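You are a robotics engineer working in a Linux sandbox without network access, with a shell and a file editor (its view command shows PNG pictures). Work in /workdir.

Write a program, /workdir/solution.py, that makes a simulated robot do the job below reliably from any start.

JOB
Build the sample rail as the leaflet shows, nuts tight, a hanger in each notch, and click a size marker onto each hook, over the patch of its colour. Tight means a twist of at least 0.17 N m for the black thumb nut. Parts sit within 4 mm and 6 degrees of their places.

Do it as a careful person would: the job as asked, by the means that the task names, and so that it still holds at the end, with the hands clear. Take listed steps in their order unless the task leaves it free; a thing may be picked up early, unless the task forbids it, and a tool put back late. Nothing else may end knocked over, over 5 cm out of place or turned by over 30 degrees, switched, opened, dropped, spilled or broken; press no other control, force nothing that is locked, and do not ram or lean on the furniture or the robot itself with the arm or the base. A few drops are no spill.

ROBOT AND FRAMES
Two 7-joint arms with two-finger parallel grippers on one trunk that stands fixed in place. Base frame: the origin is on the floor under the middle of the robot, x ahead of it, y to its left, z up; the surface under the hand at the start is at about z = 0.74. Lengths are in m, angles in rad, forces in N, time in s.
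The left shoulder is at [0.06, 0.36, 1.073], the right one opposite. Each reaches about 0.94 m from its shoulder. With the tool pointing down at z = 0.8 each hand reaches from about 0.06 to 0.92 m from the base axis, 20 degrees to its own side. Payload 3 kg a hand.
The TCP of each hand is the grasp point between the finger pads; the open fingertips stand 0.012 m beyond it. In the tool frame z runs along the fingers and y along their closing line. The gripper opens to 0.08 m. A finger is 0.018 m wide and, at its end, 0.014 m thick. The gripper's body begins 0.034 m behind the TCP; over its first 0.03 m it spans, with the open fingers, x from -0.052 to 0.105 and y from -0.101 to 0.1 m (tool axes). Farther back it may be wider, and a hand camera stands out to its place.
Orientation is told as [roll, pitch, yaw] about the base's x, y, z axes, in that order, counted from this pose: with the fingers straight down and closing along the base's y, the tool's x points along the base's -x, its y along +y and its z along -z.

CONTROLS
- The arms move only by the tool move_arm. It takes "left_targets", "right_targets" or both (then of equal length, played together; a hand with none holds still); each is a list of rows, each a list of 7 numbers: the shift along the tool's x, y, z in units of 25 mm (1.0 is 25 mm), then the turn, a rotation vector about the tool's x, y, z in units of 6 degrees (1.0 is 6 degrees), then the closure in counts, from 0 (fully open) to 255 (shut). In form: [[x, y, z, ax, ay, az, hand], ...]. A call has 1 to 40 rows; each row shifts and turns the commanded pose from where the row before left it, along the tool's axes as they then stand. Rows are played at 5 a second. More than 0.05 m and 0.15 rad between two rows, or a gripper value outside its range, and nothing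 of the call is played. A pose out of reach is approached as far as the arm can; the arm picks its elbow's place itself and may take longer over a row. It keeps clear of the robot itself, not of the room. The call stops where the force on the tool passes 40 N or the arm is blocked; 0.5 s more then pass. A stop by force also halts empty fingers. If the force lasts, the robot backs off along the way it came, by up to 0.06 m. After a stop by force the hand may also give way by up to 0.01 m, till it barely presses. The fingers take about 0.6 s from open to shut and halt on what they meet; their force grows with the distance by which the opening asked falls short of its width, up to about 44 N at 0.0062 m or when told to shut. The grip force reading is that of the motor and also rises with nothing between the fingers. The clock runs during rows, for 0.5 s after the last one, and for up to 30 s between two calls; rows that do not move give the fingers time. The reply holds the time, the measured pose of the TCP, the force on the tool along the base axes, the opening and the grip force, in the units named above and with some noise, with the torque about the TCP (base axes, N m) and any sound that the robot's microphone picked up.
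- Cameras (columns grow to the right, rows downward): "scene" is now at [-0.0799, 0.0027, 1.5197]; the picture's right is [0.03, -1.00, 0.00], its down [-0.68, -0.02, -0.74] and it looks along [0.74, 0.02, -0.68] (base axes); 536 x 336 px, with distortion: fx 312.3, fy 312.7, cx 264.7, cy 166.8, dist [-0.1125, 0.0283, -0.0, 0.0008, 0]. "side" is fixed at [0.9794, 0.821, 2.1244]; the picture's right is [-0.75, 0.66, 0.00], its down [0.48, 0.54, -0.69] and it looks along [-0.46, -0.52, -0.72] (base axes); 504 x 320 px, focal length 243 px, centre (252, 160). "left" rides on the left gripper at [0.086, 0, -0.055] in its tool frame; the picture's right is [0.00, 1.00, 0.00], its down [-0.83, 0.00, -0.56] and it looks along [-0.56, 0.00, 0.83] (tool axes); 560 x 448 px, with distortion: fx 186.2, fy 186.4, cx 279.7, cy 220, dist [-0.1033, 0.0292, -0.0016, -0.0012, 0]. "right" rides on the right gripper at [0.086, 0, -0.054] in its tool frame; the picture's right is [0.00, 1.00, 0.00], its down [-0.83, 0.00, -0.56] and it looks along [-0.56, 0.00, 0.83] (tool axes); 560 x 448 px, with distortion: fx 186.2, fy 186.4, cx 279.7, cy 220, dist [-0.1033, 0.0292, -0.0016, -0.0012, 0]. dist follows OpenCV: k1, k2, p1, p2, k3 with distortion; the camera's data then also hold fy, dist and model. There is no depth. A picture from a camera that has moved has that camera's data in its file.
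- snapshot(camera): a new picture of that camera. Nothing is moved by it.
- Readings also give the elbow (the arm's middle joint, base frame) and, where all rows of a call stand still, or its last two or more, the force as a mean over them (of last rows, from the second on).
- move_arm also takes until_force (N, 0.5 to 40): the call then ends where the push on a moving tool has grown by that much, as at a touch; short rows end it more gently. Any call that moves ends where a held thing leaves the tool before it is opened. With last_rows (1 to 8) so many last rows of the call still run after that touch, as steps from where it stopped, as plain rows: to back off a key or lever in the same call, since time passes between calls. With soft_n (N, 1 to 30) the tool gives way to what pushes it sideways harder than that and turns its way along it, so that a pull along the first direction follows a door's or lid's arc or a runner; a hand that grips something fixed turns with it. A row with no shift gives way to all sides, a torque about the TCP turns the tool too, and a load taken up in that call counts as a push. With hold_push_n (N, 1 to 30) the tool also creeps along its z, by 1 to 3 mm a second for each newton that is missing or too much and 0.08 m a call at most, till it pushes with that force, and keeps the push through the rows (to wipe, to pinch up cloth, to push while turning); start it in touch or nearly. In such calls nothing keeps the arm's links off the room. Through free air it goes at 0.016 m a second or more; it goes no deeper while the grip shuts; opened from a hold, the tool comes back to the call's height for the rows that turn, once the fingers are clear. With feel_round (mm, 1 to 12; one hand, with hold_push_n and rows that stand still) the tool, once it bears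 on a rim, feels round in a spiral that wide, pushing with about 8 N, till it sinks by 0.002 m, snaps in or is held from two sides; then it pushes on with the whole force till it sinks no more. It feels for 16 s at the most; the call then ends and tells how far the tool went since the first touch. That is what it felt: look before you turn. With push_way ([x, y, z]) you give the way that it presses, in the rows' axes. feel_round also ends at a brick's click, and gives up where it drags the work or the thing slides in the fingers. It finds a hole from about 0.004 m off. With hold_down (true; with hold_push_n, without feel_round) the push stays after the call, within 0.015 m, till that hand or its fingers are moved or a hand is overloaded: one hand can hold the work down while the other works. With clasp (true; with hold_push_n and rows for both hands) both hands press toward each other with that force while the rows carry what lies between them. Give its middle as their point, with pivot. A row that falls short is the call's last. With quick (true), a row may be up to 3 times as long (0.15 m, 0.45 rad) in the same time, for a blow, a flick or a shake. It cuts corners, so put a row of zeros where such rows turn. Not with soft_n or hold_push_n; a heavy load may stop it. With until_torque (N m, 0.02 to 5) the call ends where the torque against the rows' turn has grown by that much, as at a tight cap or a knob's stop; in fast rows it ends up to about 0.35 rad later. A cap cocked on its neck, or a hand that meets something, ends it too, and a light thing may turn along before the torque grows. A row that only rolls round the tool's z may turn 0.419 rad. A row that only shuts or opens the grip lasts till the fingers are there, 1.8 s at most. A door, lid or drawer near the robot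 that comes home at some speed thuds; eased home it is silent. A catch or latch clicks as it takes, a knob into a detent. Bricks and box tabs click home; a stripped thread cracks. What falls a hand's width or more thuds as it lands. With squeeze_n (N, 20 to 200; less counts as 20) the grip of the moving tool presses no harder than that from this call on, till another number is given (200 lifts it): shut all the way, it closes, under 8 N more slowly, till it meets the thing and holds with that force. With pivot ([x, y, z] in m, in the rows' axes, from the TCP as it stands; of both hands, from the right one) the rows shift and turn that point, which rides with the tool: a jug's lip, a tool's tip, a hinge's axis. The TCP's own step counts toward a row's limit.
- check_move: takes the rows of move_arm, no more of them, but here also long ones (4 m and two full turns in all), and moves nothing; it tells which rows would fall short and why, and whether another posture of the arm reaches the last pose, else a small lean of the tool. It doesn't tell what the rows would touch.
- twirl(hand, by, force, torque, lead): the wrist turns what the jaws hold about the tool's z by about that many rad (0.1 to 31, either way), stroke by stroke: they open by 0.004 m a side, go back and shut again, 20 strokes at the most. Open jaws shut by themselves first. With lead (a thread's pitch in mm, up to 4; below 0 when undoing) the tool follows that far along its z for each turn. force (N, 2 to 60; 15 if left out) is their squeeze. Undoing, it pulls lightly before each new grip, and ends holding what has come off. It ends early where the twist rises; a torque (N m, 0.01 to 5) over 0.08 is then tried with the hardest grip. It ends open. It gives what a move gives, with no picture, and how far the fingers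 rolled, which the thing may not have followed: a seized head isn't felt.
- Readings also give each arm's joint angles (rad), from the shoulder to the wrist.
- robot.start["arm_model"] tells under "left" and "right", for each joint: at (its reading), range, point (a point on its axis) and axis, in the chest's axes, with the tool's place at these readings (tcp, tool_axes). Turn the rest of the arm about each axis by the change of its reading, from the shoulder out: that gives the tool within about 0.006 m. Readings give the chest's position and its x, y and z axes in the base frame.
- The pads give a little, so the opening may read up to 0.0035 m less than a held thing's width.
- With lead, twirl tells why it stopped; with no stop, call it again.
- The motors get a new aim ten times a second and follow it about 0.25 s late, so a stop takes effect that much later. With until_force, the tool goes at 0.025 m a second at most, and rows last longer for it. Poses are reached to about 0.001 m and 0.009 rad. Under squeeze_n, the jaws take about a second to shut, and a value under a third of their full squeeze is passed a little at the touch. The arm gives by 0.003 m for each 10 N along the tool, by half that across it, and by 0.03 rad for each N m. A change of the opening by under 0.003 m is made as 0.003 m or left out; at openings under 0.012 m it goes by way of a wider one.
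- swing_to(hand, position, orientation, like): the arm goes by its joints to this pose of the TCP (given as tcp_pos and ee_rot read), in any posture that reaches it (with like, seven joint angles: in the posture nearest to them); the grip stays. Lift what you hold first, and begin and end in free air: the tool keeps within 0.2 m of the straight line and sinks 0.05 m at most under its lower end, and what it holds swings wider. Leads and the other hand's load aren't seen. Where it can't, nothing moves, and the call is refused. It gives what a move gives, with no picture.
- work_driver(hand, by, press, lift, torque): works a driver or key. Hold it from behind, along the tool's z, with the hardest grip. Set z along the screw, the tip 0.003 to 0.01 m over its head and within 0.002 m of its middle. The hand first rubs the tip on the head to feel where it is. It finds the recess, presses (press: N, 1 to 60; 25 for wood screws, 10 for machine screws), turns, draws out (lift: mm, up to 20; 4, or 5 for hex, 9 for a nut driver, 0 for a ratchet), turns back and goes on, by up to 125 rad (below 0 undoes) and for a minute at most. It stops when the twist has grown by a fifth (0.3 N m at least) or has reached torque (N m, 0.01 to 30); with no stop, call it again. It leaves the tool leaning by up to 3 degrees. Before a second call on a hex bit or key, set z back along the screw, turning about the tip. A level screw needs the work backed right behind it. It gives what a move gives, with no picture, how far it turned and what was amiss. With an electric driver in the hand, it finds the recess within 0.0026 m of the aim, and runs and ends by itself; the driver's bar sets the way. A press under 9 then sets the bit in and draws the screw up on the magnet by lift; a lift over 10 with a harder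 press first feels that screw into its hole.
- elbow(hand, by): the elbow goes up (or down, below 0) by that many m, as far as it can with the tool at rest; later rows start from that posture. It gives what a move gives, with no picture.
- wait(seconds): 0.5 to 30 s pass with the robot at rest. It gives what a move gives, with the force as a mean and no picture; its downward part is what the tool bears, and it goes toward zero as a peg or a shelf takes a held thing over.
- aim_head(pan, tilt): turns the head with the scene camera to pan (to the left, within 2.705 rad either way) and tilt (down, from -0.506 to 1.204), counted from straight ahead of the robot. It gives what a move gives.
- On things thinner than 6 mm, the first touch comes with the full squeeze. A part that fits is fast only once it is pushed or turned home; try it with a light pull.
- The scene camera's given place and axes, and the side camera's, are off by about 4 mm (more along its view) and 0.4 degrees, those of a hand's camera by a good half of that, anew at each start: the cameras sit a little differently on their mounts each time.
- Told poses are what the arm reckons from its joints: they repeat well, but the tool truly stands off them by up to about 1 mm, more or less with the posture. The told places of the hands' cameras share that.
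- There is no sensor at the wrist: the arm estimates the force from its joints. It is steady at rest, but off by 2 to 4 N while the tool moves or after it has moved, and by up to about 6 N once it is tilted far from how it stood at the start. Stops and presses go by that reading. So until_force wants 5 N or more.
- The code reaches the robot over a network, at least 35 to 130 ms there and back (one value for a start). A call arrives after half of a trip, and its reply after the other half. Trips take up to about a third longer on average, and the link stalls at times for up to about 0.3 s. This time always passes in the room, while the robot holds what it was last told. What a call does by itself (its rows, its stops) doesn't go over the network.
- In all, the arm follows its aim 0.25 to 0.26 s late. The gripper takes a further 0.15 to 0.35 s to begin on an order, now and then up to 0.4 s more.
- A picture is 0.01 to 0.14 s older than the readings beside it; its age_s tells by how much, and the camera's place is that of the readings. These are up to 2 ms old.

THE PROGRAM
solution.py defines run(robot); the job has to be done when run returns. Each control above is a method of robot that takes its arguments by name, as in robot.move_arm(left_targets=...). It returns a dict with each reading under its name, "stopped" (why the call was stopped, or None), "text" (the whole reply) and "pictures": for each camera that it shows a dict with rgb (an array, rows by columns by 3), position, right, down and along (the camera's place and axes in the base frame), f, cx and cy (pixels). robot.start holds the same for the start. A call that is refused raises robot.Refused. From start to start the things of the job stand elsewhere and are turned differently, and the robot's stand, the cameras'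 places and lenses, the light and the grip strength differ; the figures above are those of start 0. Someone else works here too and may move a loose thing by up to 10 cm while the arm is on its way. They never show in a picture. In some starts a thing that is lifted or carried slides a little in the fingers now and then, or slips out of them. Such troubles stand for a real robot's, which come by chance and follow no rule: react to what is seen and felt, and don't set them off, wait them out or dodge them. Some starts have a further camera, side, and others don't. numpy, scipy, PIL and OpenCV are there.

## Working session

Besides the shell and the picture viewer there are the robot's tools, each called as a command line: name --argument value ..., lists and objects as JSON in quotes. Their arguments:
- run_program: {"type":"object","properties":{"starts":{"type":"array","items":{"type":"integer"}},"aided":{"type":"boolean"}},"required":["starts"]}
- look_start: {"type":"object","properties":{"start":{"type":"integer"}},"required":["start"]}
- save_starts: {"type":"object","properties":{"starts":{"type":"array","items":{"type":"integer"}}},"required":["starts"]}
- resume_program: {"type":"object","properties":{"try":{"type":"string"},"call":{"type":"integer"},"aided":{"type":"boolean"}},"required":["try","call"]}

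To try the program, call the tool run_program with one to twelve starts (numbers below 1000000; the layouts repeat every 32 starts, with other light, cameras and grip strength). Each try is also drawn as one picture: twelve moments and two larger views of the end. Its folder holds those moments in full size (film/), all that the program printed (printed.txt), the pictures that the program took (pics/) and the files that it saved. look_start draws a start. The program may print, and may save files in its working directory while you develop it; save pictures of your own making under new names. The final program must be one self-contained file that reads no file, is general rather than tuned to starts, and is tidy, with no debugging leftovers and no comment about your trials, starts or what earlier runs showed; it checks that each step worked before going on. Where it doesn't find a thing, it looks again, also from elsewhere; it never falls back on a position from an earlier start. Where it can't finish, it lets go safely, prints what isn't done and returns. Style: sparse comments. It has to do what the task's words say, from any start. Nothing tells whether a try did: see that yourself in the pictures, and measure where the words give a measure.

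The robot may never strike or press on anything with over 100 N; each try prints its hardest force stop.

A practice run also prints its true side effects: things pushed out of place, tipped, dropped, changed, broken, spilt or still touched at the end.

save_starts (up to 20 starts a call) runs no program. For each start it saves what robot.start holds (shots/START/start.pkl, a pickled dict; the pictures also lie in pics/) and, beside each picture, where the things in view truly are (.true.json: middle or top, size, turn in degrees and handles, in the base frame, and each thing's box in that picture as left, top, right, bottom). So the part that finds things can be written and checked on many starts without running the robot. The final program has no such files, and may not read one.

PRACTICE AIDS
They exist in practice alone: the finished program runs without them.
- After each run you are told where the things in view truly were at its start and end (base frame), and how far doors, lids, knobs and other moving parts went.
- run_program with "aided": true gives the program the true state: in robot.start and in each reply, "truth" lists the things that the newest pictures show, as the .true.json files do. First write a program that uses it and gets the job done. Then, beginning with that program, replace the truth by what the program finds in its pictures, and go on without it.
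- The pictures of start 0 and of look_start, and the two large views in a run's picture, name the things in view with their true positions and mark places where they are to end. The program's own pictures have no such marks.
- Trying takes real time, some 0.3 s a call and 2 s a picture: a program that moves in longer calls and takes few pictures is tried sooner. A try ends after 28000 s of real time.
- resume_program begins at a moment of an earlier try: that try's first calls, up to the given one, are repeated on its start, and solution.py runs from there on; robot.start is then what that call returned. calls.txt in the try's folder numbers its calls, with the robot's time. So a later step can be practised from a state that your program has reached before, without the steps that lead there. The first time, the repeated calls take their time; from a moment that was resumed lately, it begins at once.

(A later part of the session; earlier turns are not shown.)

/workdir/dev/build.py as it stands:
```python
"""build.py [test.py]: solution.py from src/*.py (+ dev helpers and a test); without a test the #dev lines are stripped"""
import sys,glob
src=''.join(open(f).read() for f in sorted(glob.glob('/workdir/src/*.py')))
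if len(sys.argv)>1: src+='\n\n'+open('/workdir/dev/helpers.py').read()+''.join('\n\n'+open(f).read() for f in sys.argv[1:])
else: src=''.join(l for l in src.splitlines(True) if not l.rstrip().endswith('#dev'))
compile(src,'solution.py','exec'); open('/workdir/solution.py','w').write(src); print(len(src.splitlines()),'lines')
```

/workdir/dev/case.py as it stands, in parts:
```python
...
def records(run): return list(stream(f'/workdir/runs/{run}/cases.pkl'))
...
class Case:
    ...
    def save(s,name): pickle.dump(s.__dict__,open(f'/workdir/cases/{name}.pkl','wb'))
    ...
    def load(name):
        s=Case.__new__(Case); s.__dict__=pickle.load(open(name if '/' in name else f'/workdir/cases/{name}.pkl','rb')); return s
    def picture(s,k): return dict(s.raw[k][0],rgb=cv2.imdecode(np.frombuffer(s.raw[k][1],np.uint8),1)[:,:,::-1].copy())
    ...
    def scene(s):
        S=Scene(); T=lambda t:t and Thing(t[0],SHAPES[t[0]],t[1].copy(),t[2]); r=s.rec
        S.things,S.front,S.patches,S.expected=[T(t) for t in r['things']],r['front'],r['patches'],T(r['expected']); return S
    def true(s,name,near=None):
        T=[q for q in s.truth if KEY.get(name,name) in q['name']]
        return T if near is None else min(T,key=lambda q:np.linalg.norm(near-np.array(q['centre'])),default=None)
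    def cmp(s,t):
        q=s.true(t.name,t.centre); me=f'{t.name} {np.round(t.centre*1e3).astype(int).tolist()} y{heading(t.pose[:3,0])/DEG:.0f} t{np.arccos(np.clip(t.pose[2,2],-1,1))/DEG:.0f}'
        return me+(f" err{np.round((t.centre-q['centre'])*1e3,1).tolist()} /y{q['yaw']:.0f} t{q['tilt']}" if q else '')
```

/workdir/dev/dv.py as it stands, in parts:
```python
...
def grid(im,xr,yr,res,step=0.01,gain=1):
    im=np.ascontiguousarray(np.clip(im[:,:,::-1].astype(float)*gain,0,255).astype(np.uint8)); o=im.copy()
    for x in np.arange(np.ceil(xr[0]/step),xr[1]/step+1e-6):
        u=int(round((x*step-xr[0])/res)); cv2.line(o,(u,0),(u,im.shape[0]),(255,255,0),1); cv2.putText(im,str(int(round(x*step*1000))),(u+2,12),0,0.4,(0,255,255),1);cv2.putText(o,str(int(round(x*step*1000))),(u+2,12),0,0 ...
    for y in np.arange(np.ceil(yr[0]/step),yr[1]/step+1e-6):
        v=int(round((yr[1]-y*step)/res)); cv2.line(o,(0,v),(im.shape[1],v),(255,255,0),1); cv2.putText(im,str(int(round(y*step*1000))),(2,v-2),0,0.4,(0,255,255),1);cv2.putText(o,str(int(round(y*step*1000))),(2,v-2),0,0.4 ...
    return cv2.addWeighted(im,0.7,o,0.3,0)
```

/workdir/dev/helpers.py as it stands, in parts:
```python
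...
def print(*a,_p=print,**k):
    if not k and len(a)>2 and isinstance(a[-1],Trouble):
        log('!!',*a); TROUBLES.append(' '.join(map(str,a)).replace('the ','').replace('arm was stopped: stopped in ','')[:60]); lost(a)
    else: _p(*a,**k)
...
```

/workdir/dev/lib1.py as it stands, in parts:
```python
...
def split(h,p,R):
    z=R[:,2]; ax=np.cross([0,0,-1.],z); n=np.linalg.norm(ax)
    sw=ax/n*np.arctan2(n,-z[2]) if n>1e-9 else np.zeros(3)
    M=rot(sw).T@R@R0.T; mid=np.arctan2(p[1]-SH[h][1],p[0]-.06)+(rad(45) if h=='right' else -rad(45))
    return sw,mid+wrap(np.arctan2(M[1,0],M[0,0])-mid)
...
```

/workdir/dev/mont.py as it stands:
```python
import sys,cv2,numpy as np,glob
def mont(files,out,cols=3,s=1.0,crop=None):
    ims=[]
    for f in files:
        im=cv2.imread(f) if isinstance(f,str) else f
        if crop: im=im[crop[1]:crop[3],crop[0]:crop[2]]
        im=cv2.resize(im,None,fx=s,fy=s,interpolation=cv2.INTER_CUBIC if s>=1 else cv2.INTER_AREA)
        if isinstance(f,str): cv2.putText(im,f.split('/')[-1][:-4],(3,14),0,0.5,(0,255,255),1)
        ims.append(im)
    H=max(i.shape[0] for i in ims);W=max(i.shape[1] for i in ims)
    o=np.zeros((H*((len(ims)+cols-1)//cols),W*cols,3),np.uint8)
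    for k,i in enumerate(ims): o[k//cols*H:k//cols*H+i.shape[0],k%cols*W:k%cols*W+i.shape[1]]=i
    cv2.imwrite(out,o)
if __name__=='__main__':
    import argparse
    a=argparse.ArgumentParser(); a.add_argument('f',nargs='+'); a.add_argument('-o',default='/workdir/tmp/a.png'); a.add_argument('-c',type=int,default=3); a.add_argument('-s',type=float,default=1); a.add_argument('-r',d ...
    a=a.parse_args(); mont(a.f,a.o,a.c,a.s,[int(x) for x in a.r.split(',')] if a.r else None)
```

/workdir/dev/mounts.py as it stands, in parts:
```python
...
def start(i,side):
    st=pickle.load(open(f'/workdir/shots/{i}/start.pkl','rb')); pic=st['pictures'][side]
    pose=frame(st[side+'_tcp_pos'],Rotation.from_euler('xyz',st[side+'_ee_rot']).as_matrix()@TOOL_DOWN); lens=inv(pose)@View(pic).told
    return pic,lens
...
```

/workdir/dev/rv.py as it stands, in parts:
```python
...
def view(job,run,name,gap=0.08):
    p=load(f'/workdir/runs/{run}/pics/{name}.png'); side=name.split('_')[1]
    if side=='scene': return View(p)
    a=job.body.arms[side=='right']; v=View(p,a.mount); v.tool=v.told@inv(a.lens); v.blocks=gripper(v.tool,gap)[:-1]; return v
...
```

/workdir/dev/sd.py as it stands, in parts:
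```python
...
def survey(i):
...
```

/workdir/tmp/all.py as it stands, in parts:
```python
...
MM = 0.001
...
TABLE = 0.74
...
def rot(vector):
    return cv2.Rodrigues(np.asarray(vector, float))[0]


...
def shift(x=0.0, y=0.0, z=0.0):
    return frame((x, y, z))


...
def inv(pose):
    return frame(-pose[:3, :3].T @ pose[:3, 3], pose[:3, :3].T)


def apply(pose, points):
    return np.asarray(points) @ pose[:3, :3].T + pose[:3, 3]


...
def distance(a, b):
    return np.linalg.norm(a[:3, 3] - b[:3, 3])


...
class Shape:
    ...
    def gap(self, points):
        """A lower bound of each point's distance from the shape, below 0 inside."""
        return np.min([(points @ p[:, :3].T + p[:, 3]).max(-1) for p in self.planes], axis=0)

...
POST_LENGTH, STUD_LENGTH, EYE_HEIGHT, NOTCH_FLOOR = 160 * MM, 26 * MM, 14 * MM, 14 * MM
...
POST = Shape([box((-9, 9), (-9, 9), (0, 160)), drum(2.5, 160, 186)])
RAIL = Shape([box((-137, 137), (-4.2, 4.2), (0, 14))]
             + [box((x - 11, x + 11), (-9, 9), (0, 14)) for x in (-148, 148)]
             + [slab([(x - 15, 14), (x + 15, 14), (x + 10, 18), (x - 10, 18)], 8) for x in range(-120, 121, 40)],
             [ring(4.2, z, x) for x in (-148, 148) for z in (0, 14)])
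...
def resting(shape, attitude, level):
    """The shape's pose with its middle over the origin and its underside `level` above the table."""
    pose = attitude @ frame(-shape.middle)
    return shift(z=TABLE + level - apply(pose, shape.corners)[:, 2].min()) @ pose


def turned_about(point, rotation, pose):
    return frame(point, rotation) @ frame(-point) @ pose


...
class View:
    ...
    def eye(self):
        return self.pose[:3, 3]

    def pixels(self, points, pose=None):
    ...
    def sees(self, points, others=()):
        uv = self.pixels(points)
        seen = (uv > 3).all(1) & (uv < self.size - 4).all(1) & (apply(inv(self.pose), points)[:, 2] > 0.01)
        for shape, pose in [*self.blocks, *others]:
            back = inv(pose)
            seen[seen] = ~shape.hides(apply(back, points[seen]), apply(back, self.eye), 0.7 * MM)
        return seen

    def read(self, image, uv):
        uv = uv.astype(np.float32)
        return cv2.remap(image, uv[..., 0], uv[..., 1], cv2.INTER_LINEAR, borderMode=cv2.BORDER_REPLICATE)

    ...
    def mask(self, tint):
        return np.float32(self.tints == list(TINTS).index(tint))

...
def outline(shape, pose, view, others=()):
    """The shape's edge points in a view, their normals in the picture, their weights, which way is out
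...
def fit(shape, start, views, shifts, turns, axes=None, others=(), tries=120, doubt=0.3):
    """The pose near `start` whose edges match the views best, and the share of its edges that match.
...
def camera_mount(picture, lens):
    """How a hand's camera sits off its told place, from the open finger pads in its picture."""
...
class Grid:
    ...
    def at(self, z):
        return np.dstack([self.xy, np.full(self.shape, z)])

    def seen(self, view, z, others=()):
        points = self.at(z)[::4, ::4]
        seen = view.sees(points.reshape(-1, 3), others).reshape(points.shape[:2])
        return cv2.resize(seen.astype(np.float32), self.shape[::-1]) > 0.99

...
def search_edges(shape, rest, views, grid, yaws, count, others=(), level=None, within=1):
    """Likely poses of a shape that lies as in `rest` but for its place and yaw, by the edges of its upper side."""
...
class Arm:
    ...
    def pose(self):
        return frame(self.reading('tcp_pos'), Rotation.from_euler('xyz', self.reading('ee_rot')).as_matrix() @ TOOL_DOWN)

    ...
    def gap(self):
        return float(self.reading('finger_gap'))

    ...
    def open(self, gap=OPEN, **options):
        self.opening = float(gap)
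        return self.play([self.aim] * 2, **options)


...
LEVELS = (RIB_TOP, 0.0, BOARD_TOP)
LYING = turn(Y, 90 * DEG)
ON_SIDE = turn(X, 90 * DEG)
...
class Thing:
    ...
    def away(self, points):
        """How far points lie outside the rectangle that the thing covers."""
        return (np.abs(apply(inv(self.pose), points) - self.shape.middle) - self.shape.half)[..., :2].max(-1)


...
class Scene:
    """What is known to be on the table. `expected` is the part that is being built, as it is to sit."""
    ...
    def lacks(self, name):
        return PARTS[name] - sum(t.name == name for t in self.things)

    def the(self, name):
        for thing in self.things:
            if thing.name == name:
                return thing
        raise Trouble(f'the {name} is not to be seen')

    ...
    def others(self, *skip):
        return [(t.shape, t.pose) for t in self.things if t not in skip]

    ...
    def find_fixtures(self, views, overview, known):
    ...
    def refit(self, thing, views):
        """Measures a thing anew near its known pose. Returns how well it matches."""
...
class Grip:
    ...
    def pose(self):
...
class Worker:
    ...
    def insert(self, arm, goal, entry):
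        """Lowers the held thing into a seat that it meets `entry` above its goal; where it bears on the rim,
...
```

```bash
cd /workdir; python dev/mounts.py | sed -n '1,4p;13p'; cat > tmp/p2.py <<'E'
import sys; sys.path.insert(0,'/workdir/dev')
from case import *
from mounts import start
m=camera_mount(*start(226,'left'))
for f in glob.glob('/workdir/cases/226_*'):
    c=Case.load(f); c.rec['cams']['left']=(m,c.rec['cams']['left'][1]); c.save(f.split('/')[-1][:-4])
c=Case.load('226_foot0'); S=c.scene(); f=S.the('foot'); print(S.refit(f,c.views),c.cmp(f))
E
python tmp/p2.py; cat dev/sd.py; sed -n 120,200p dev/helpers.py; cat tests/force.py tests/cap.py
```

```text
0.72 229 right [-1.0823 -1.2702 -5.4927]
0.72 226 left [-0.2194 -0.1462  8.7154]
0.73 26 left [-0.6521  2.4641 -2.8565]
0.74 9 left [-1.6844  0.4966 -0.2186]
[0.7605 0.7921 0.8155] [1.4707 1.3948 2.8609] [3.6698 3.9009 8.7154]
0.7285707296662299 foot [720, 13, 760] y-88 t0 err[-1.4, 1.0, 0.5] /y-87 t0
"""survey data"""
from sv import *
IDS=[0,3,4,5,7,10,11,20,25,26]
def tcp(s,h): return frame(s[h+'_tcp_pos'],Rotation.from_euler('xyz',s[h+'_ee_rot']).as_matrix()@TOOL_DOWN)
def survey(i):
    d=pickle.load(open(f'/workdir/runs/014_start{i}/survey.pkl','rb')); sh=d['shots']; mounts={}; lens={}
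    for h in('left','right'):
        p=d['start']['pictures'][h]; lens[h]=inv(tcp(d['start'],h))@View(p).told
        mounts[h]=camera_mount([p]+[s['pic'] for s in sh if s['side']==h][:2],lens[h])
    views=[View(s['pic'],mounts[s['side']],gripper(View(s['pic']).told@inv(lens[s['side']]),s['gap'])[:-1]) if s['side']!='scene' else View(s['pic']) for s in sh]
    T={}
    for s in sh:
        for t in s['truth']: T[(t['name'],tuple(np.round(t['centre'],2)))]=t
    return d,views,list(T.values()),mounts
def named(T,n): return [t for t in T if n in t['name']]
def judge(job):
    T={}
    def gather():
        for q in job.body.readings.get('truth',[]): T[q['name'],*np.round(np.array(q['centre'])/0.004).tolist()]=q
    job.body.snapshot('scene'); gather()
    for a in job.body.arms: a.look(); gather()
    T=list(T.values())
    if not T: return
    pickle.dump(T,open('end_truth.pkl','wb'))
    get=lambda n:[q for q in T if n in q['name']]
    r=(get('notched') or get('foot'))[0]; f=get('foot')[0]
    yaw=f['yaw']*DEG; back=inv(flat(*f['centre'][:2],0,yaw)); loc=lambda q:apply(back,q['centre'])*1e3
    bad=[]; worst=dict(pos=0,ang=0)
    def chk(name,cands,want,ang,zt=4):
        if not cands:
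            if not any(t.name==name and t.built for t in job.scene.things): bad.append(name+' unseen')
            return
        q=min(cands,key=lambda q:np.linalg.norm(loc(q)-want)); e=loc(q)-want
        a=abs(wrap(q['yaw']-f['yaw']-ang[0],ang[1])) if ang else 0; t=min(q['tilt'],180-q['tilt']) if 'nut' in name else q['tilt']
        log('  judge',name,e.round(1),round(a),t)
        if np.linalg.norm(e)>4 or abs(e[2])>zt or a>5 or t>5: bad.append(f'{name}{e.round(0).tolist()}a{a:.0f}t{t}')
        else: worst['pos']=max(worst['pos'],round(np.linalg.norm(e),1)); worst['ang']=max(worst['ang'],round(a),t)
    for x in(-148,148): chk('post',get('post'),(x,0,842),(0,90)); chk('nut',get('nut'),(x,0,929),None,0.9)
    chk('rail',get('notched'),(0,0,918),(0,180))
    for k,c in enumerate(COLOURS):
        chk(f'hanger{k}',get('small'),(NOTCHES[k]*1e3,0,872),(90,360)); chk(c,get(c),(NOTCHES[k]*1e3,0,940),(90,180))
    print('JUDGE',bad[:2] or 'OK',*worst.values(),len(TROUBLES))
def resumed(robot):
    for f in glob.glob(f'/workdir/runs/*/state_{robot.start["time"]:.1f}.pkl'):
        u=pickle.Unpickler(open(f,'rb')); u.persistent_load=lambda k:robot if k=='robot' else G[k]; job,n=u.load()
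        if all(np.allclose(job.body.readings[k],robot.start[k],atol=6e-4) for k in('left_tcp_pos','right_tcp_pos')): CALLS[0]=n; patch(job); return job
def patch(job):
    for a in job.body.arms: a.__dict__.setdefault('opening',.08*(1-a.__dict__.get('closure',0)/255))
    S=job.scene; S.__dict__.setdefault('expected',None)
    if S.things and not any(t.name=='pegs' for t in S.things): S.things.append(Thing('pegs',PEGS,S.the('rack').pose))
RESURVEY=[0]; FORCE={}; COUNT=[None]; RNG=[]
@wrapm(Worker,'take')
def _(old,self,arm,g,*a):
    if not RNG: RNG.append(np.random.default_rng(int(abs(self.scene.the('foot').home[1,3])*1e6)))
    kind='marker' if g.thing.shape is MARKER else g.thing.name; step=self.to_do()[0]; COUNT[0]=None
    old(self,arm,g,*a)
    if not FAILS[step] and RNG[0].random()<FORCE.get(kind,0): COUNT[0]=int(RNG[0].integers(1,24))
@wrapm(Arm,'play')
def _(old,self,poses,**k):
    if COUNT[0] is None or not self.held or k: return old(self,poses,**k)
    if COUNT[0]>=len(poses): COUNT[0]-=len(poses); return old(self,poses)
    n,COUNT[0]=COUNT[0],None; call=Body.call
    def dropping(b,name,**kw):
        for r in kw[self.side+'_targets'][n:]: r[6]=int(255*(1-(self.grip.width+.012)/.08))
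        return call(b,name,**kw)
    Body.call=dropping
    try: old(self,(poses+poses[-1:]*3)[:n+4])
    finally: Body.call=call
    self.opening=0.0; old(self,[self.aim]*2); log('  forced'); return 'forced: left the tool'
def WANT(step): return True
def run(robot):
    J[0]=job=resumed(robot) or Job(robot)
    try:
        if job.scene.things and not RESURVEY[0]: job.survey=lambda:job.__dict__.pop('survey')
        try: job.build()
        except Fatal: pass
        if job.to_do(): print('Not done:',job.to_do()[:1])
        job.recover(); log('end',f'cpu{time.process_time():.0f}'); judge(job)
    except Exception: log(traceback.format_exc()); print(traceback.format_exc()[-600:])
FORCE.update(hanger=0.08,post=0.25,rail=0.35,nut=0.25,marker=0.1)
@wrapm(Job,'hook_on')
def _(old,self,arm,seat):
    n=self.to_do()[0][1]
    old(self,arm,seat@turn(Z,7*DEG*(n==1)))
def run(robot):
    J[0]=job=resumed(robot); job.recover(); views=[]; T={}
    for places in SURVEYS:
        for place in places:
            arm=job.body.nearer_arm(place); job.travel(arm,tool_pose(place)); views.append(arm.look())
            for q in job.body.readings['truth']: T[q['name'],*np.round(np.array(q['centre'])/.004)]=q
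        job.park(arm)
    job.body.snapshot('scene'); record('survey',job.scene,views)
    for q in T.values():
        c=np.array(q['centre'])
        if any(n in q['name'] for n in('post','notched','nut')) and not any(t.built and np.linalg.norm(t.centre-c)<.01 for t in job.scene.things):
            arm=job.body.nearer_arm(c)
            try: record('close',job.scene,[job.look_at(arm,c,t,.055 if 'nut' in q['name'] else .1) for t in(35,-35)],truth=q)
            except Trouble: pass
```

```bash
cd /workdir && sed -i "s/camera_mount(\[p\]+\[s\['pic'\] for s in sh if s\['side'\]==h\]\[:2\],lens\[h\])/camera_mount(p,lens[h])/" dev/sd.py && cat > tmp/v1.py <<'E'
import sys; sys.path.insert(0,'/workdir/dev')
from case import *
ims=[]
for n in('226','231','255'):
    c=Case.load(n+'_survey0')
    print(n,[(q['name'][:7],np.round(np.array(q['centre'])*1e3).astype(int).tolist(),q['yaw'],q['tilt']) for q in c.true('post')+c.true('rail')])
    ims.append(np.hstack([c.picture(k)['rgb'][:330,:,::-1] for k in (1,2,3)]))
cv2.imwrite('tmp/a.png',np.vstack(ims))
E
python tmp/v1.py; python dev/build.py tests/cap.py
```

```text
226 [('rail po', [709, -60, 758], -54.0, 90), ('rail po', [750, -299, 765], -92.0, 90), ('notched', [795, -204, 765], -2.0, 0)]
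231 [('rail po', [664, -120, 842], 2.0, 0), ('rail po', [616, 125, 758], -178.0, 90), ('notched', [755, -202, 765], 0.0, 0)]
255 [('rail po', [642, -100, 842], -2.0, 0), ('rail po', [654, 196, 842], -2.0, 0), ('notched', [701, -92, 758], 47.0, 0)]
2242 lines
```

View /workdir/tmp/a.png

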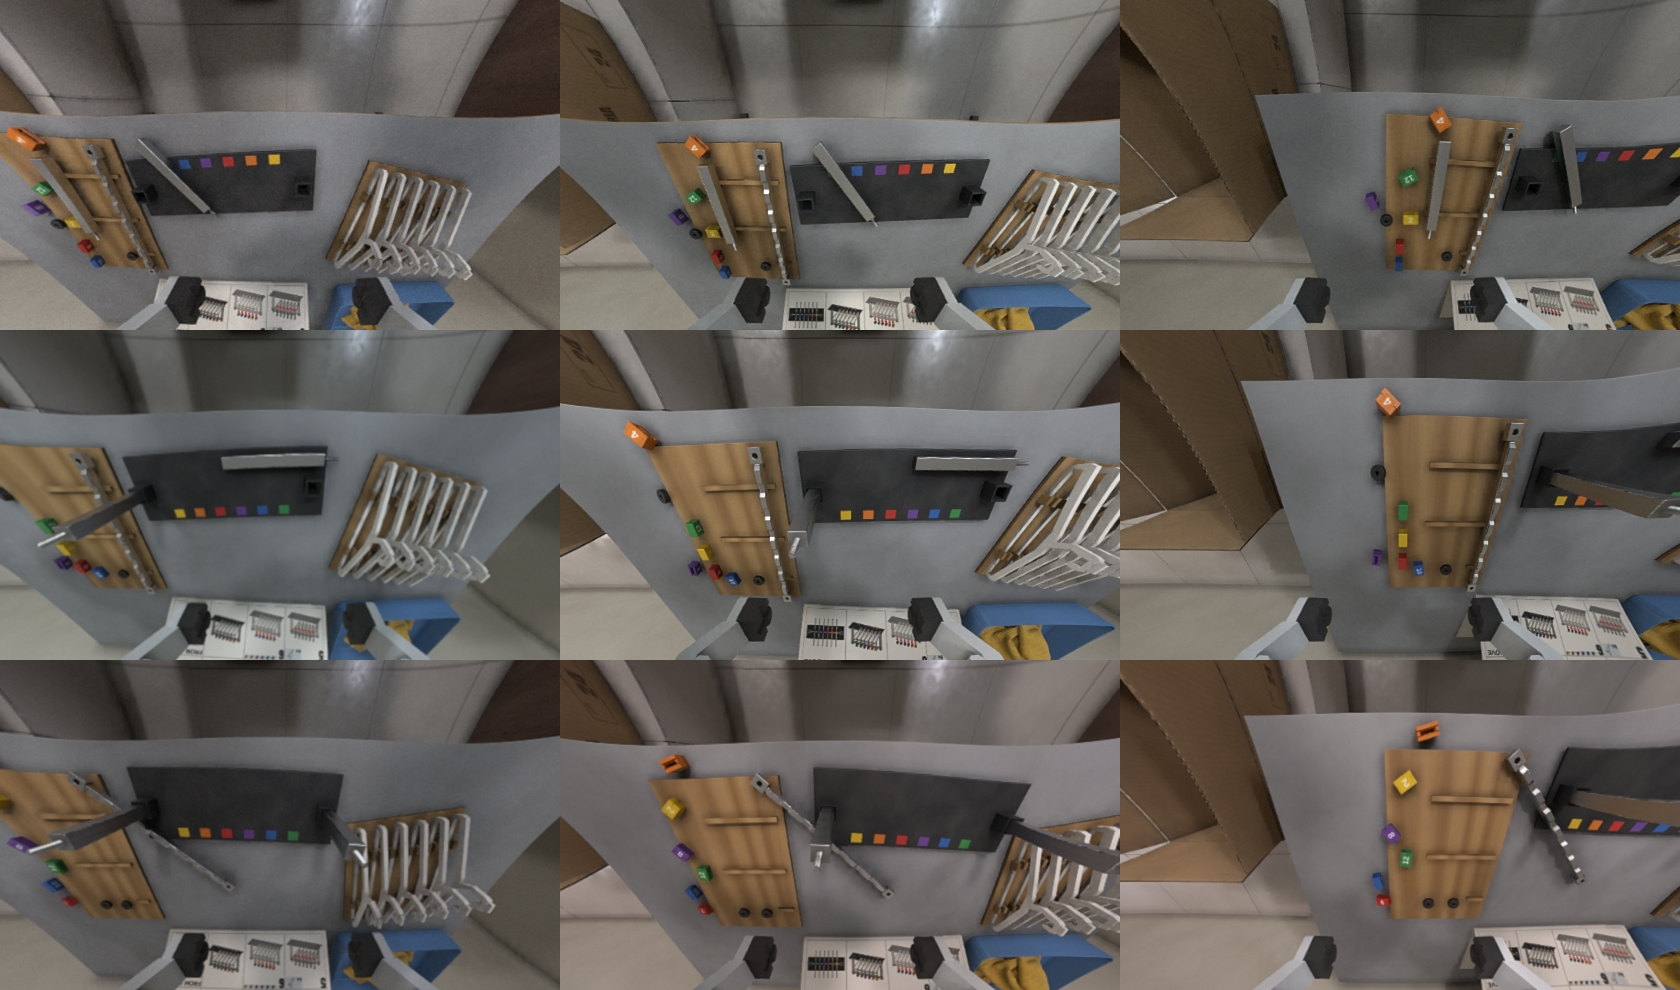

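resume_program --try "022_start241" --call 222 --aided true

```text
start 241: the program ran to its end; ended at 525 s after 41 calls; force stops 0; side effects: none; picture: runs/030_start241/film.png
truly, at the start (base frame, m): rail foot middle [0.758, -0.096, 0.759], turned -7.0 degrees; rail post middle [0.713, -0.35, 0.765], turned -90.0 degrees; rail post middle [0.713, -0.398, 0.765], turned -90.0 degrees; notched rail middle [0.755, -0.302, 0.765], turned 0.0 degrees; small hanger middle [0.784, 0.338, 0.812], turned 10.0 degrees; small hanger middle [0.79, 0.302, 0.812], turned 10.0 degrees; small hanger middle [0.796, 0.267, 0.812], turned 10.0 degrees; small hanger middle [0.803, 0.231, 0.812], turned 10.0 degrees; small hanger middle [0.809, 0.196, 0.812], turned 10.0 degrees; small hanger middle [0.815, 0.16, 0.812], turned 10.0 degrees; black thumb nut middle [0.856, -0.359, 0.754], turned 48.0 degrees; black thumb nut middle [0.87, -0.476, 0.754], turned -170.0 degrees; yellow size marker middle [0.782, -0.455, 0.758], turned 0.0 degrees; orange size marker middle [0.591, -0.386, 0.756], turned -112.0 degrees; red size marker middle [0.665, -0.494, 0.753], turned -100.0 degrees; purple size marker middle [0.692, -0.437, 0.756], turned -95.0 degrees
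truly, at the end (base frame, m): rail foot middle [0.622, -0.029, 0.759], turned 96.0 degrees; rail post middle [0.636, -0.176, 0.842], turned 6.0 degrees; rail post middle [0.658, -0.261, 0.749], turned 88.0 degrees; notched rail middle [0.755, -0.302, 0.765], turned 0.0 degrees; small hanger middle [0.784, 0.338, 0.812], turned 10.0 degrees; small hanger middle [0.79, 0.302, 0.812], turned 10.0 degrees; small hanger middle [0.796, 0.267, 0.812], turned 10.0 degrees; small hanger middle [0.803, 0.231, 0.812], turned 10.0 degrees; small hanger middle [0.809, 0.196, 0.812], turned 10.0 degrees; small hanger middle [0.815, 0.16, 0.812], turned 10.0 degrees; black thumb nut middle [0.856, -0.359, 0.754], turned 48.0 degrees; black thumb nut middle [0.87, -0.476, 0.754], turned -170.0 degrees; yellow size marker middle [0.782, -0.455, 0.758], turned 0.0 degrees; orange size marker middle [0.591, -0.386, 0.756], turned -112.0 degrees; red size marker middle [0.665, -0.494, 0.753], turned -100.0 degrees; purple size marker middle [0.692, -0.437, 0.756], turned -95.0 degrees
```

resume_program --try "022_start227" --call 426 --aided true

```text
start 227: the program ran to its end; ended at 996 s after 30 calls; force stops 0; side effects: none; picture: runs/031_start227/film.png
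truly, at the start (base frame, m): rail foot middle [0.78, 0.029, 0.759], turned 147.0 degrees; rail post middle [0.763, -0.25, 0.765], turned -90.0 degrees; rail post middle [0.763, -0.298, 0.765], turned -90.0 degrees; notched rail middle [0.836, -0.199, 0.765], turned 0.0 degrees; small hanger middle [0.745, 0.435, 0.812], turned -1.0 degrees; small hanger middle [0.745, 0.399, 0.812], turned -1.0 degrees; small hanger middle [0.744, 0.363, 0.812], turned -1.0 degrees; small hanger middle [0.744, 0.327, 0.812], turned -1.0 degrees; small hanger middle [0.743, 0.291, 0.812], turned -1.0 degrees; small hanger middle [0.743, 0.255, 0.812], turned -1.0 degrees; black thumb nut middle [0.933, -0.383, 0.754], turned -8.0 degrees; black thumb nut middle [0.777, -0.335, 0.754], turned 94.0 degrees; yellow size marker middle [0.797, -0.38, 0.756], turned -110.0 degrees; orange size marker middle [0.616, -0.375, 0.75], turned -64.0 degrees; red size marker middle [0.886, -0.355, 0.758], turned 0.0 degrees; purple size marker middle [0.724, -0.355, 0.758], turned 0.0 degrees
truly, at the end (base frame, m): rail foot middle [0.68, 0.022, 0.759], turned 93.0 degrees; rail post middle [0.686, -0.126, 0.842], turned 1.0 degrees; rail post middle [0.673, 0.17, 0.842], turned -87.0 degrees; notched rail middle [0.681, 0.021, 0.918], turned 92.0 degrees; small hanger middle [0.745, 0.435, 0.812], turned -1.0 degrees; small hanger middle [0.745, 0.399, 0.812], turned -1.0 degrees; small hanger middle [0.744, 0.363, 0.812], turned -1.0 degrees; small hanger middle [0.744, 0.327, 0.812], turned -1.0 degrees; small hanger middle [0.743, 0.291, 0.812], turned -1.0 degrees; small hanger middle [0.743, 0.255, 0.812], turned -1.0 degrees; black thumb nut middle [0.686, -0.126, 0.929], turned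 35.0 degrees; black thumb nut middle [0.698, -0.163, 0.746], turned 96.0 degrees; yellow size marker middle [0.797, -0.38, 0.756], turned -110.0 degrees; orange size marker middle [0.616, -0.375, 0.75], turned -64.0 degrees; red size marker middle [0.886, -0.355, 0.758], turned 0.0 degrees; purple size marker middle [0.724, -0.355, 0.758], turned 0.0 degrees
```

resume_program --try "022_start229" --call 482 --aided true

```text
start 229: the program ran to its end; ended at 1121 s after 30 calls; force stops 0; side effects: none; picture: runs/032_start229/film.png
truly, at the start (base frame, m): rail foot middle [0.796, 0.074, 0.759], turned -167.0 degrees; rail post middle [0.766, -0.179, 0.765], turned -99.0 degrees; rail post middle [0.759, -0.226, 0.765], turned -99.0 degrees; notched rail middle [0.816, -0.138, 0.765], turned -9.0 degrees; small hanger middle [0.82, 0.512, 0.812], turned -14.0 degrees; small hanger middle [0.811, 0.477, 0.812], turned -14.0 degrees; small hanger middle [0.802, 0.442, 0.812], turned -14.0 degrees; small hanger middle [0.794, 0.407, 0.812], turned -14.0 degrees; small hanger middle [0.785, 0.372, 0.812], turned -14.0 degrees; small hanger middle [0.776, 0.337, 0.812], turned -14.0 degrees; black thumb nut middle [0.894, -0.194, 0.754], turned -148.0 degrees; black thumb nut middle [0.882, -0.256, 0.754], turned 15.0 degrees; yellow size marker middle [0.827, -0.308, 0.756], turned 79.0 degrees; orange size marker middle [0.635, -0.239, 0.756], turned 57.0 degrees; red size marker middle [0.861, -0.324, 0.756], turned -92.0 degrees; purple size marker middle [0.712, -0.291, 0.756], turned 76.0 degrees
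truly, at the end (base frame, m): rail foot middle [0.68, 0.1, 0.759], turned 98.0 degrees; rail post middle [0.701, -0.046, 0.842], turned 7.0 degrees; rail post middle [0.659, 0.248, 0.842], turned -82.0 degrees; notched rail middle [0.68, 0.102, 0.918], turned 98.0 degrees; small hanger middle [0.82, 0.512, 0.812], turned -14.0 degrees; small hanger middle [0.811, 0.477, 0.812], turned -14.0 degrees; small hanger middle [0.802, 0.442, 0.812], turned -14.0 degrees; small hanger middle [0.794, 0.407, 0.812], turned -14.0 degrees; small hanger middle [0.785, 0.372, 0.812], turned -14.0 degrees; small hanger middle [0.776, 0.337, 0.812], turned -14.0 degrees; black thumb nut middle [0.686, 0.237, 0.761], turned 10.0 degrees; black thumb nut middle [0.701, -0.046, 0.929], turned 59.0 degrees; yellow size marker middle [0.827, -0.308, 0.756], turned 79.0 degrees; orange size marker middle [0.635, -0.239, 0.756], turned 57.0 degrees; red size marker middle [0.861, -0.324, 0.756], turned -92.0 degrees; purple size marker middle [0.712, -0.291, 0.756], turned 76.0 degrees
```

resume_program --try "022_start250" --call 285 --aided true

```text
start 250: the program ran to its end; ended at 651 s after 38 calls; force stops 0; side effects: none; picture: runs/033_start250/film.png
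truly, at the start (base frame, m): rail foot middle [0.751, 0.003, 0.759], turned -44.0 degrees; rail post middle [0.734, -0.295, 0.765], turned -93.0 degrees; rail post middle [0.731, -0.342, 0.765], turned -93.0 degrees; notched rail middle [0.778, -0.249, 0.765], turned -3.0 degrees; small hanger middle [0.731, 0.403, 0.812], turned -6.0 degrees; small hanger middle [0.727, 0.367, 0.812], turned -6.0 degrees; small hanger middle [0.724, 0.331, 0.812], turned -6.0 degrees; small hanger middle [0.72, 0.295, 0.812], turned -6.0 degrees; small hanger middle [0.716, 0.259, 0.812], turned -6.0 degrees; small hanger middle [0.712, 0.224, 0.812], turned -6.0 degrees; black thumb nut middle [0.885, -0.301, 0.754], turned 177.0 degrees; black thumb nut middle [0.882, -0.355, 0.754], turned 177.0 degrees; yellow size marker middle [0.801, -0.447, 0.752], turned 146.0 degrees; orange size marker middle [0.613, -0.414, 0.756], turned 18.0 degrees; red size marker middle [0.85, -0.406, 0.758], turned -3.0 degrees; purple size marker middle [0.731, -0.443, 0.751], turned 4.0 degrees
truly, at the end (base frame, m): rail foot middle [0.642, 0.007, 0.759], turned 86.0 degrees; rail post middle [0.632, -0.141, 0.842], turned -4.0 degrees; rail post middle [0.651, 0.156, 0.842], turned -94.0 degrees; notched rail middle [0.642, 0.012, 0.931], turned 86.0 degrees; small hanger middle [0.731, 0.403, 0.812], turned -6.0 degrees; small hanger middle [0.727, 0.367, 0.812], turned -6.0 degrees; small hanger middle [0.724, 0.331, 0.812], turned -6.0 degrees; small hanger middle [0.72, 0.295, 0.812], turned -6.0 degrees; small hanger middle [0.716, 0.259, 0.812], turned -6.0 degrees; small hanger middle [0.712, 0.224, 0.812], turned -6.0 degrees; black thumb nut middle [0.885, -0.301, 0.754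], turned 177.0 degrees; black thumb nut middle [0.882, -0.355, 0.754], turned 177.0 degrees; yellow size marker middle [0.801, -0.447, 0.752], turned 146.0 degrees; orange size marker middle [0.613, -0.414, 0.756], turned 18.0 degrees; red size marker middle [0.85, -0.406, 0.758], turned -3.0 degrees; purple size marker middle [0.731, -0.443, 0.751], turned 4.0 degrees
```

```bash
cd /workdir && ls runs | tail -8 && cat > tmp/sv1.py <<'E'
import sys; sys.path.insert(0,'/workdir/dev')
from case import *
for run in sys.argv[1:]:
    for i,r in enumerate(records(run)):
        n=f"{run.split('start')[1]}_{r['kind']}{i}"; Case(run,r).save(n); q=r.get('truth'); print(n,q and (q['name'],q['centre'],q['yaw'],q['tilt']))
E
python tmp/sv1.py 030_start241 031_start227 032_start229 033_start250; grep -n "def camera_mount" -A10 src/25_finding.py | head -14
```

```text
024_start231
025_start255
026_start233
027_start226
030_start241
031_start227
032_start229
033_start250
241_survey0 None
241_close1 ('rail post', [0.658, -0.261, 0.749], 88.0, 90)
241_close2 ('notched rail', [0.755, -0.302, 0.765], 0.0, 0)
241_close3 ('black thumb nut', [0.856, -0.359, 0.754], 48.0, 0)
241_close4 ('black thumb nut', [0.87, -0.476, 0.754], -170.0, 0)
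227_survey0 None
227_close1 ('black thumb nut', [0.698, -0.163, 0.746], 96.0, 0)
229_survey0 None
229_close1 ('black thumb nut', [0.686, 0.237, 0.761], 10.0, 90)
250_survey0 None
250_close1 ('notched rail', [0.642, 0.012, 0.931], 86.0, 5)
250_close2 ('black thumb nut', [0.885, -0.301, 0.754], 177.0, 0)
250_close3 ('black thumb nut', [0.882, -0.355, 0.754], 177.0, 0)
5:def camera_mount(picture, lens):
6-    """How a hand's camera sits off its told place, from the open finger pads in its picture."""
7-    still = dict(picture, position=lens[:3, 3], right=lens[:3, 0], down=lens[:3, 1], along=lens[:3, 2])
8-    view = View(still)
9-    pad = np.percentile(view.colours(box((-4, 0, 4), (-48, -44, -40, 40, 44, 48), (-3, 3))[None] * MM).mean(2), 30)
10-    dimmed = View(dict(still, rgb=np.minimum(still['rgb'], 1.7 * pad + 12)))
11-    rough = [fit(PADS, frame(lens[:3, :3] @ offset * MM), [dimmed], 3, 0)[0] for offset in box((-3, 3), (-3, 3), (-9, 0, 9))]
12-    exact, _ = best_fit(PADS, rough, [view], 0.5, 0)
13-    return frame(-lens[:3, :3].T @ exact[:3, 3])
14-
15-
```

```bash
cd /workdir && cat > dev/surv.py <<'E'
"""all survey cases as (name, scene before, views, overview, truth list)"""
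import sys; sys.path.insert(0,'/workdir/dev')
from case import *
import sd
def surveys(names=None,n=4):
    for f in sorted(glob.glob('/workdir/cases/*survey*.pkl')):
        name=f.split('/')[-1][:-4]
        if names and not any(name.startswith(k) for k in names): continue
        c=Case.load(f); yield name,c.scene(),c.views[:n],c.overview,c
    for i in sd.IDS:
        if names and f'i{i}' not in names and 'i' not in names: continue
        d,views,T,m=sd.survey(i); c=Case.__new__(Case); c.truth=T
        yield f'i{i}',Scene(),[v for v,s in zip(views,d['shots']) if s['side']!='scene'][:4],next(v for v,s in zip(views,d['shots']) if s['side']=='scene'),c
E
python - <<'E'
import sys; sys.path.insert(0,'/workdir/dev')
import pickle,numpy as np
d=pickle.load(open('/workdir/runs/014_start0/survey.pkl','rb'))
print([(s['side'],np.round(s.get(s['side']+'_tcp_pos',0),2).tolist()) for s in d['shots']])
E
```

```text
[('scene', 0), ('left', 0), ('left', 0), ('right', 0), ('right', 0), ('right', 0), ('right', 0), ('right', 0), ('right', 0)]
```

```bash
cd /workdir && python - <<'E'
import sys; sys.path.insert(0,'/workdir/dev')
import pickle,numpy as np
d=pickle.load(open('/workdir/runs/014_start0/survey.pkl','rb'))
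print([(s['side'],np.round(s['pic']['position'],2).tolist()) for s in d['shots']])
E
cat > tmp/b1.py <<'E'
import sys; sys.path.insert(0,'/workdir/dev')
from surv import *
def relief(self, points):
    levels = np.arange(2, 41, 2) * MM
    column = points[:, None] * (1, 1, 0) + Z * (TABLE + levels[:, None] - MM)
    return (levels * np.any([self.the(name).shape.gap(apply(inv(self.the(name).pose), column)) < 0 for name in ('board', 'rack', 'pegs', 'foot')], axis=0)).max(1)
def laid(self, shape, pose):
    centre, along, points = apply(pose, shape.solids[0].mean(0)), pose[:3, shape.half.argmax()], apply(pose, shape.points[::2])
    slopes = np.linspace(-0.4, 0.4, 161)
    lifts = (TABLE + relief(self,points) - points[:, 2] - np.outer(slopes, (points - centre) @ along)).max(1)
    best = np.argmin(lifts + 3 * MM * np.abs(slopes))
    return shift(z=lifts[best]) @ turned_about(centre, rot(np.cross(along, Z) * slopes[best]), pose)
def greyness(shape,pose,views,others):
    k=shape.half.argmax(); pts=apply(pose,shape.solids[0].mean(0)+np.outer(np.linspace(-.8,.8,15),np.eye(3)[k]*shape.half[k]))
    g=np.concatenate([v.read(v.mask('grey'),v.pixels(pts)[None])[0][v.sees(pts,others)] for v in views]); return g.mean() if len(g) else 0
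for name,S,views,ov,c in surveys(sys.argv[1:]):
    known={t.name:t.pose for t in S.things}; built=[t for t in S.things if t.built]; S.things=[]; S.find_fixtures(views,ov,known); S.things+=built
    for nm,shape,atts in(('rail',RAIL,[np.eye(4),ON_SIDE,ON_SIDE@ON_SIDE]),('post',POST,[LYING])):
        if not S.lacks(nm): continue
        t0=time.time(); F=[]
        for level,att in itertools.product(LEVELS,atts):
            st=search_edges(shape,resting(shape,att,level),views,S.grid,range(0,180,2),5,S.others(),within=S.surface&(S.the('rack').away(S.grid.at(TABLE))>0))
            if shape is POST: st+=[turned_about(apply(s,Z*POST_LENGTH/2),rot(Z*np.pi),s) for s in st]
            for r,s in enumerate(st):
                p,sc=fit(shape,laid(S,shape,s),views,(4,4,1),(.5,.5,1.5),others=S.others(),tries=40); F.append((sc,p,level,r))
        F.sort(key=lambda f:-f[0]); print(name,nm,f'{time.time()-t0:.0f}s'); seen=[]
        for sc,p,l,r in F:
            t=Thing(nm,shape,p)
            if any(np.abs(p-q).max()<.05 and distance(p,q)<.004 for q in seen): continue
            seen.append(p); print(f'   {sc:.2f} g{greyness(shape,p,views,S.others()):.2f} l{l*1e3:.0f} r{r}',c.cmp(t))
            if len(seen)>4: break
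E
python tmp/b1.py 226 231 233 241 255
```

```text
[('scene', [-0.08, 0.0, 1.52]), ('left', [0.59, 0.38, 1.08]), ('left', [0.57, 0.12, 1.07]), ('right', [0.57, -0.08, 1.06]), ('right', [0.61, -0.36, 1.06]), ('right', [0.58, -0.21, 0.91]), ('right', [0.58, -0.41, 0.92]), ('right', [0.71, -0.43, 0.9]), ('right', [0.71, -0.22, 0.9])]
226_survey0 rail 12s
   0.59 g0.80 l0 r4 rail [796, -204, 763] y-2 t0 err[0.6, -0.3, -1.6] /y-2 t0
   0.55 g1.00 l8 r2 rail [989, 13, 750] y89 t180 err[194.1, 216.7, -15.2] /y-2 t0
   0.55 g1.00 l8 r1 rail [988, -49, 750] y89 t180 err[192.9, 155.3, -15.2] /y-2 t0
   0.54 g1.00 l8 r0 rail [991, -68, 750] y89 t0 err[195.8, 135.9, -15.1] /y-2 t0
   0.53 g1.00 l8 r0 rail [987, -65, 750] y89 t180 err[192.3, 138.9, -14.9] /y-2 t0
226_survey0 post 4s
   0.67 g1.00 l0 r0 post [710, -60, 756] y115 t90 err[1.0, -0.1, -1.9] /y-54 t90
   0.66 g0.85 l8 r6 post [750, -299, 764] y-6 t90 err[0.5, 0.3, -1.3] /y-92 t90
   0.61 g1.00 l0 r5 post [689, -75, 756] y145 t90 err[-20.1, -15.4, -1.9] /y-54 t90
   0.59 g0.85 l8 r1 post [725, -298, 763] y-12 t90 err[-25.5, 1.0, -1.5] /y-92 t90
   0.53 g0.88 l8 r3 post [783, -300, 764] y7 t90 err[32.6, -0.7, -0.9] /y-92 t90
231_survey0 rail 12s
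   0.69 g0.82 l8 r2 rail [755, -202, 766] y0 t0 err[0.3, 0.4, 0.6] /y0 t0
   0.56 g1.00 l8 r4 rail [956, 17, 749] y87 t1 err[201.2, 219.2, -16.0] /y0 t0
   0.56 g1.00 l8 r0 rail [604, 31, 758] y92 t180 err[-151.2, 233.1, -7.1] /y0 t0
   0.56 g1.00 l8 r4 rail [951, -10, 749] y86 t180 err[195.8, 192.5, -15.7] /y0 t0
   0.56 g1.00 l0 r0 rail [604, 36, 758] y92 t179 err[-151.4, 237.7, -7.2] /y0 t0
231_survey0 post 4s
   0.73 g1.00 l16 r0 post [615, 124, 758] y35 t90 err[-0.7, -0.8, 0.1] /y-178 t90
   0.65 g1.00 l16 r5 post [616, 98, 758] y22 t90 err[0.1, -26.7, 0.1] /y-178 t90
   0.47 g0.10 l16 r2 post [797, -188, 764] y133 t90 err[132.8, -68.4, -78.0] /y2 t0
   0.47 g0.10 l16 r7 post [771, -188, 764] y144 t90 err[106.7, -68.5, -77.9] /y2 t0
   0.46 g0.15 l16 r6 post [808, -188, 764] y26 t90 err[144.2, -68.1, -77.8] /y2 t0
233_survey0 rail 12s
   0.56 g0.75 l16 r4 rail [773, -200, 766] y174 t0 err[-1.6, -0.1, 1.1] /y-6 t0
   0.49 g1.00 l8 r2 rail [944, -6, 750] y90 t180 err[168.7, 194.1, -15.5] /y-6 t0
   0.49 g1.00 l8 r1 rail [944, 53, 750] y90 t180 err[168.8, 252.6, -15.5] /y-6 t0
   0.44 g1.00 l8 r0 rail [614, 32, 759] y93 t179 err[-161.2, 231.9, -6.0] /y-6 t0
   0.44 g1.00 l0 r0 rail [613, 47, 759] y93 t179 err[-161.9, 246.7, -5.8] /y-6 t0
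241_survey0 rail 11s
   0.58 g0.90 l8 r4 rail [754, -302, 763] y-0 t179 err[-0.8, 0.4, -1.6] /y0 t0
   0.51 g1.00 l8 r4 rail [958, -27, 749] y89 t0 err[203.1, 275.2, -15.9] /y0 t0
   0.49 g1.00 l8 r2 rail [955, -134, 749] y89 t0 err[200.1, 168.5, -15.5] /y0 t0
   0.48 g1.00 l8 r2 rail [952, -106, 750] y89 t180 err[197.3, 195.8, -15.4] /y0 t0
   0.48 g1.00 l0 r2 rail [952, -134, 749] y89 t180 err[197.2, 168.0, -15.7] /y0 t0
241_survey0 post 4s
   0.67 g1.00 l0 r5 post [658, -261, 748] y18 t90 err[-0.3, -0.3, -0.8] /y88 t90
   0.58 g1.00 l0 r6 post [632, -260, 748] y146 t90 err[-26.2, 0.7, -1.0] /y88 t90
   0.48 g0.62 l16 r1 post [820, -298, 765] y28 t90 err[161.8, -36.7, 15.8] /y88 t90
   0.48 g0.78 l8 r3 post [802, -307, 764] y-169 t90 err[144.5, -45.9, 15.3] /y88 t90
   0.48 g0.17 l0 r9 post [815, -289, 763] y-1 t90 err[157.4, -27.9, 14.3] /y88 t90
255_survey0 rail 12s
   0.58 g1.00 l8 r3 rail [701, -91, 758] y47 t0 err[-0.1, 1.0, -0.2] /y47 t0
   0.51 g1.00 l0 r4 rail [701, -91, 762] y47 t180 err[0.4, 0.9, 3.6] /y47 t0
   0.46 g0.97 l8 r1 rail [705, -97, 756] y46 t90 err[4.3, -4.6, -2.4] /y47 t0
   0.44 g1.00 l8 r0 rail [591, 45, 760] y88 t180 err[-110.1, 136.9, 1.7] /y47 t0
   0.43 g1.00 l0 r1 rail [586, 80, 758] y88 t1 err[-115.1, 172.1, -0.1] /y47 t0
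```

```bash
cd /workdir && python - <<'E'
s=open('tmp/b1.py').read()
s=s.replace("for name,S,views","""import copy
def without(view,pieces):
    v=copy.copy(view); known=np.zeros(view.rgb.shape[:2],np.uint8)
    for shape,pose in pieces:
        uv=view.pixels(apply(pose,outline(shape,pose,view)[0])).round().astype(int); known[uv[:,1],uv[:,0]]=1
    v.new=np.float32(1-cv2.dilate(known,np.ones((3,3)))); v.slopes=[s*v.new[...,None] for s in view.slopes]; return v
old_field=edge_field
import sv
sv.edge_field=lambda view,uv:old_field(view,uv)*(view.read(cv2.erode(view.new,np.ones((3,3))),uv) if hasattr(view,'new') else 1)
for name,S,views""")
s=s.replace("S.things+=built\n","S.things+=built; views=[without(v,S.others()) for v in views]\n").replace("within=S.surface&","within=ndimage.binary_erosion(S.surface,iterations=5)&")
s=s.replace("len(seen)>4","len(seen)>2")
open('tmp/b2.py','w').write(s)
E
python tmp/b2.py 226 231 233 241 255 i0 i3 i4
```

```text
226_survey0 rail 12s
   0.53 g0.80 l0 r1 rail [796, -204, 763] y178 t0 err[0.7, -0.3, -1.6] /y-2 t0
   0.43 g0.95 l8 r0 rail [795, -204, 762] y178 t180 err[0.3, -0.3, -3.1] /y-2 t0
   0.43 g0.95 l0 r1 rail [795, -204, 762] y-2 t180 err[0.3, -0.2, -3.1] /y-2 t0
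226_survey0 post 4s
   0.62 g0.86 l0 r6 post [751, -299, 764] y3 t89 err[0.5, 0.5, -1.1] /y-92 t90
   0.60 g1.00 l0 r0 post [710, -60, 756] y95 t90 err[1.0, -0.1, -2.0] /y-54 t90
   0.55 g1.00 l0 r5 post [689, -75, 756] y168 t90 err[-20.1, -15.3, -2.0] /y-54 t90
231_survey0 rail 10s
   0.62 g0.82 l0 r4 rail [755, -202, 766] y0 t0 err[0.3, 0.4, 0.7] /y0 t0
   0.56 g1.00 l8 r0 rail [604, 54, 759] y92 t180 err[-150.5, 255.9, -6.2] /y0 t0
   0.56 g1.00 l0 r3 rail [605, 32, 759] y92 t180 err[-149.9, 234.4, -6.2] /y0 t0
231_survey0 post 4s
   0.72 g1.00 l0 r0 post [615, 124, 758] y44 t90 err[-0.7, -0.9, 0.1] /y-178 t90
   0.64 g1.00 l16 r5 post [616, 98, 758] y14 t90 err[0.1, -26.7, 0.1] /y-178 t90
   0.60 g1.00 l8 r6 post [600, 99, 759] y179 t90 err[-16.5, -26.2, 0.5] /y-178 t90
233_survey0 rail 11s
   0.49 g0.75 l0 r0 rail [773, -200, 766] y174 t0 err[-1.5, -0.2, 1.1] /y-6 t0
   0.40 g0.86 l8 r0 rail [773, -200, 764] y174 t180 err[-1.6, -0.2, -1.4] /y-6 t0
   0.39 g0.76 l8 r2 rail [780, -201, 766] y174 t0 err[5.3, -0.9, 1.2] /y-6 t0
241_survey0 rail 9s
   0.63 g0.67 l8 r0 rail [754, -302, 765] y-0 t0 err[-0.5, -0.1, -0.2] /y0 t0
   0.63 g0.67 l16 r0 rail [754, -302, 765] y180 t0 err[-0.5, -0.1, -0.2] /y0 t0
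   0.53 g0.91 l0 r0 rail [754, -302, 763] y-0 t179 err[-0.8, 0.3, -1.5] /y0 t0
241_survey0 post 3s
   0.46 g1.00 l16 r5 post [623, 614, 749] y-48 t90 err[-13.1, 789.7, -92.6] /y6 t0
   0.44 g0.73 l8 r9 post [737, -307, 765] y-178 t90 err[79.5, -45.8, 15.6] /y88 t90
   0.43 g0.73 l8 r4 post [763, -307, 765] y174 t90 err[105.1, -46.0, 15.6] /y88 t90
255_survey0 rail 11s
   0.53 g1.00 l0 r2 rail [701, -91, 758] y47 t0 err[-0.2, 0.8, -0.0] /y47 t0
   0.50 g1.00 l0 r1 rail [587, 67, 758] y88 t0 err[-113.9, 159.3, -0.2] /y47 t0
   0.50 g1.00 l16 r0 rail [585, 20, 758] y88 t0 err[-115.8, 111.6, -0.3] /y47 t0
i0 rail 9s
   0.52 g1.00 l0 r0 rail [731, -138, 747] y-1 t90 err[0.4, -0.6, -2.2] /y-1 t90
   0.46 g1.00 l0 r3 rail [771, -138, 751] y-1 t90 err[40.2, -1.2, 2.0] /y-1 t90
   0.44 g1.00 l0 r1 rail [722, -125, 747] y0 t90 err[-8.8, 12.1, -2.3] /y-1 t90
i0 post 4s
   0.65 g0.97 l8 r3 post [713, -251, 764] y-30 t90 err[-0.3, -0.7, -1.2] /y-90 t90
   0.64 g0.88 l16 r0 post [712, -298, 764] y12 t90 err[-0.6, -0.2, -0.9] /y-90 t90
   0.59 g0.96 l8 r4 post [687, -251, 764] y-61 t90 err[-26.4, -0.6, -1.4] /y-90 t90
i3 rail 10s
   0.54 g0.95 l0 r0 rail [837, -200, 766] y-0 t0 err[1.0, -0.7, 0.8] /y0 t0
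   0.44 g0.97 l0 r0 rail [836, -200, 763] y-0 t180 err[-0.1, -0.8, -2.0] /y0 t0
   0.39 g0.74 l16 r0 rail [838, -209, 760] y-1 t90 err[2.0, -10.0, -5.4] /y0 t0
i3 post 4s
   0.68 g0.76 l8 r4 post [764, -298, 766] y13 t90 err[0.7, -0.1, 0.8] /y-90 t90
   0.68 g0.85 l16 r1 post [764, -250, 765] y-28 t90 err[0.7, -0.4, 0.2] /y-90 t90
   0.60 g0.75 l16 r2 post [737, -298, 766] y20 t90 err[-25.5, -0.1, 0.8] /y-90 t90
i4 rail 10s
   0.58 g0.86 l8 r0 rail [736, -301, 765] y3 t0 err[-0.3, 0.0, 0.2] /y3 t0
   0.48 g0.99 l8 r0 rail [736, -301, 764] y3 t179 err[-0.3, 0.4, -1.1] /y3 t0
   0.43 g0.88 l8 r1 rail [776, -299, 765] y3 t0 err[40.4, 2.1, 0.0] /y3 t0
i4 post 3s
   0.76 g0.76 l8 r2 post [696, -351, 765] y-67 t90 err[-0.7, -0.4, -0.3] /y-87 t90
   0.72 g0.80 l16 r0 post [698, -400, 764] y-81 t90 err[-0.6, -0.6, -0.8] /y-87 t90
   0.71 g0.76 l8 r7 post [670, -353, 765] y-115 t90 err[-26.6, -1.7, -0.3] /y-87 t90
```

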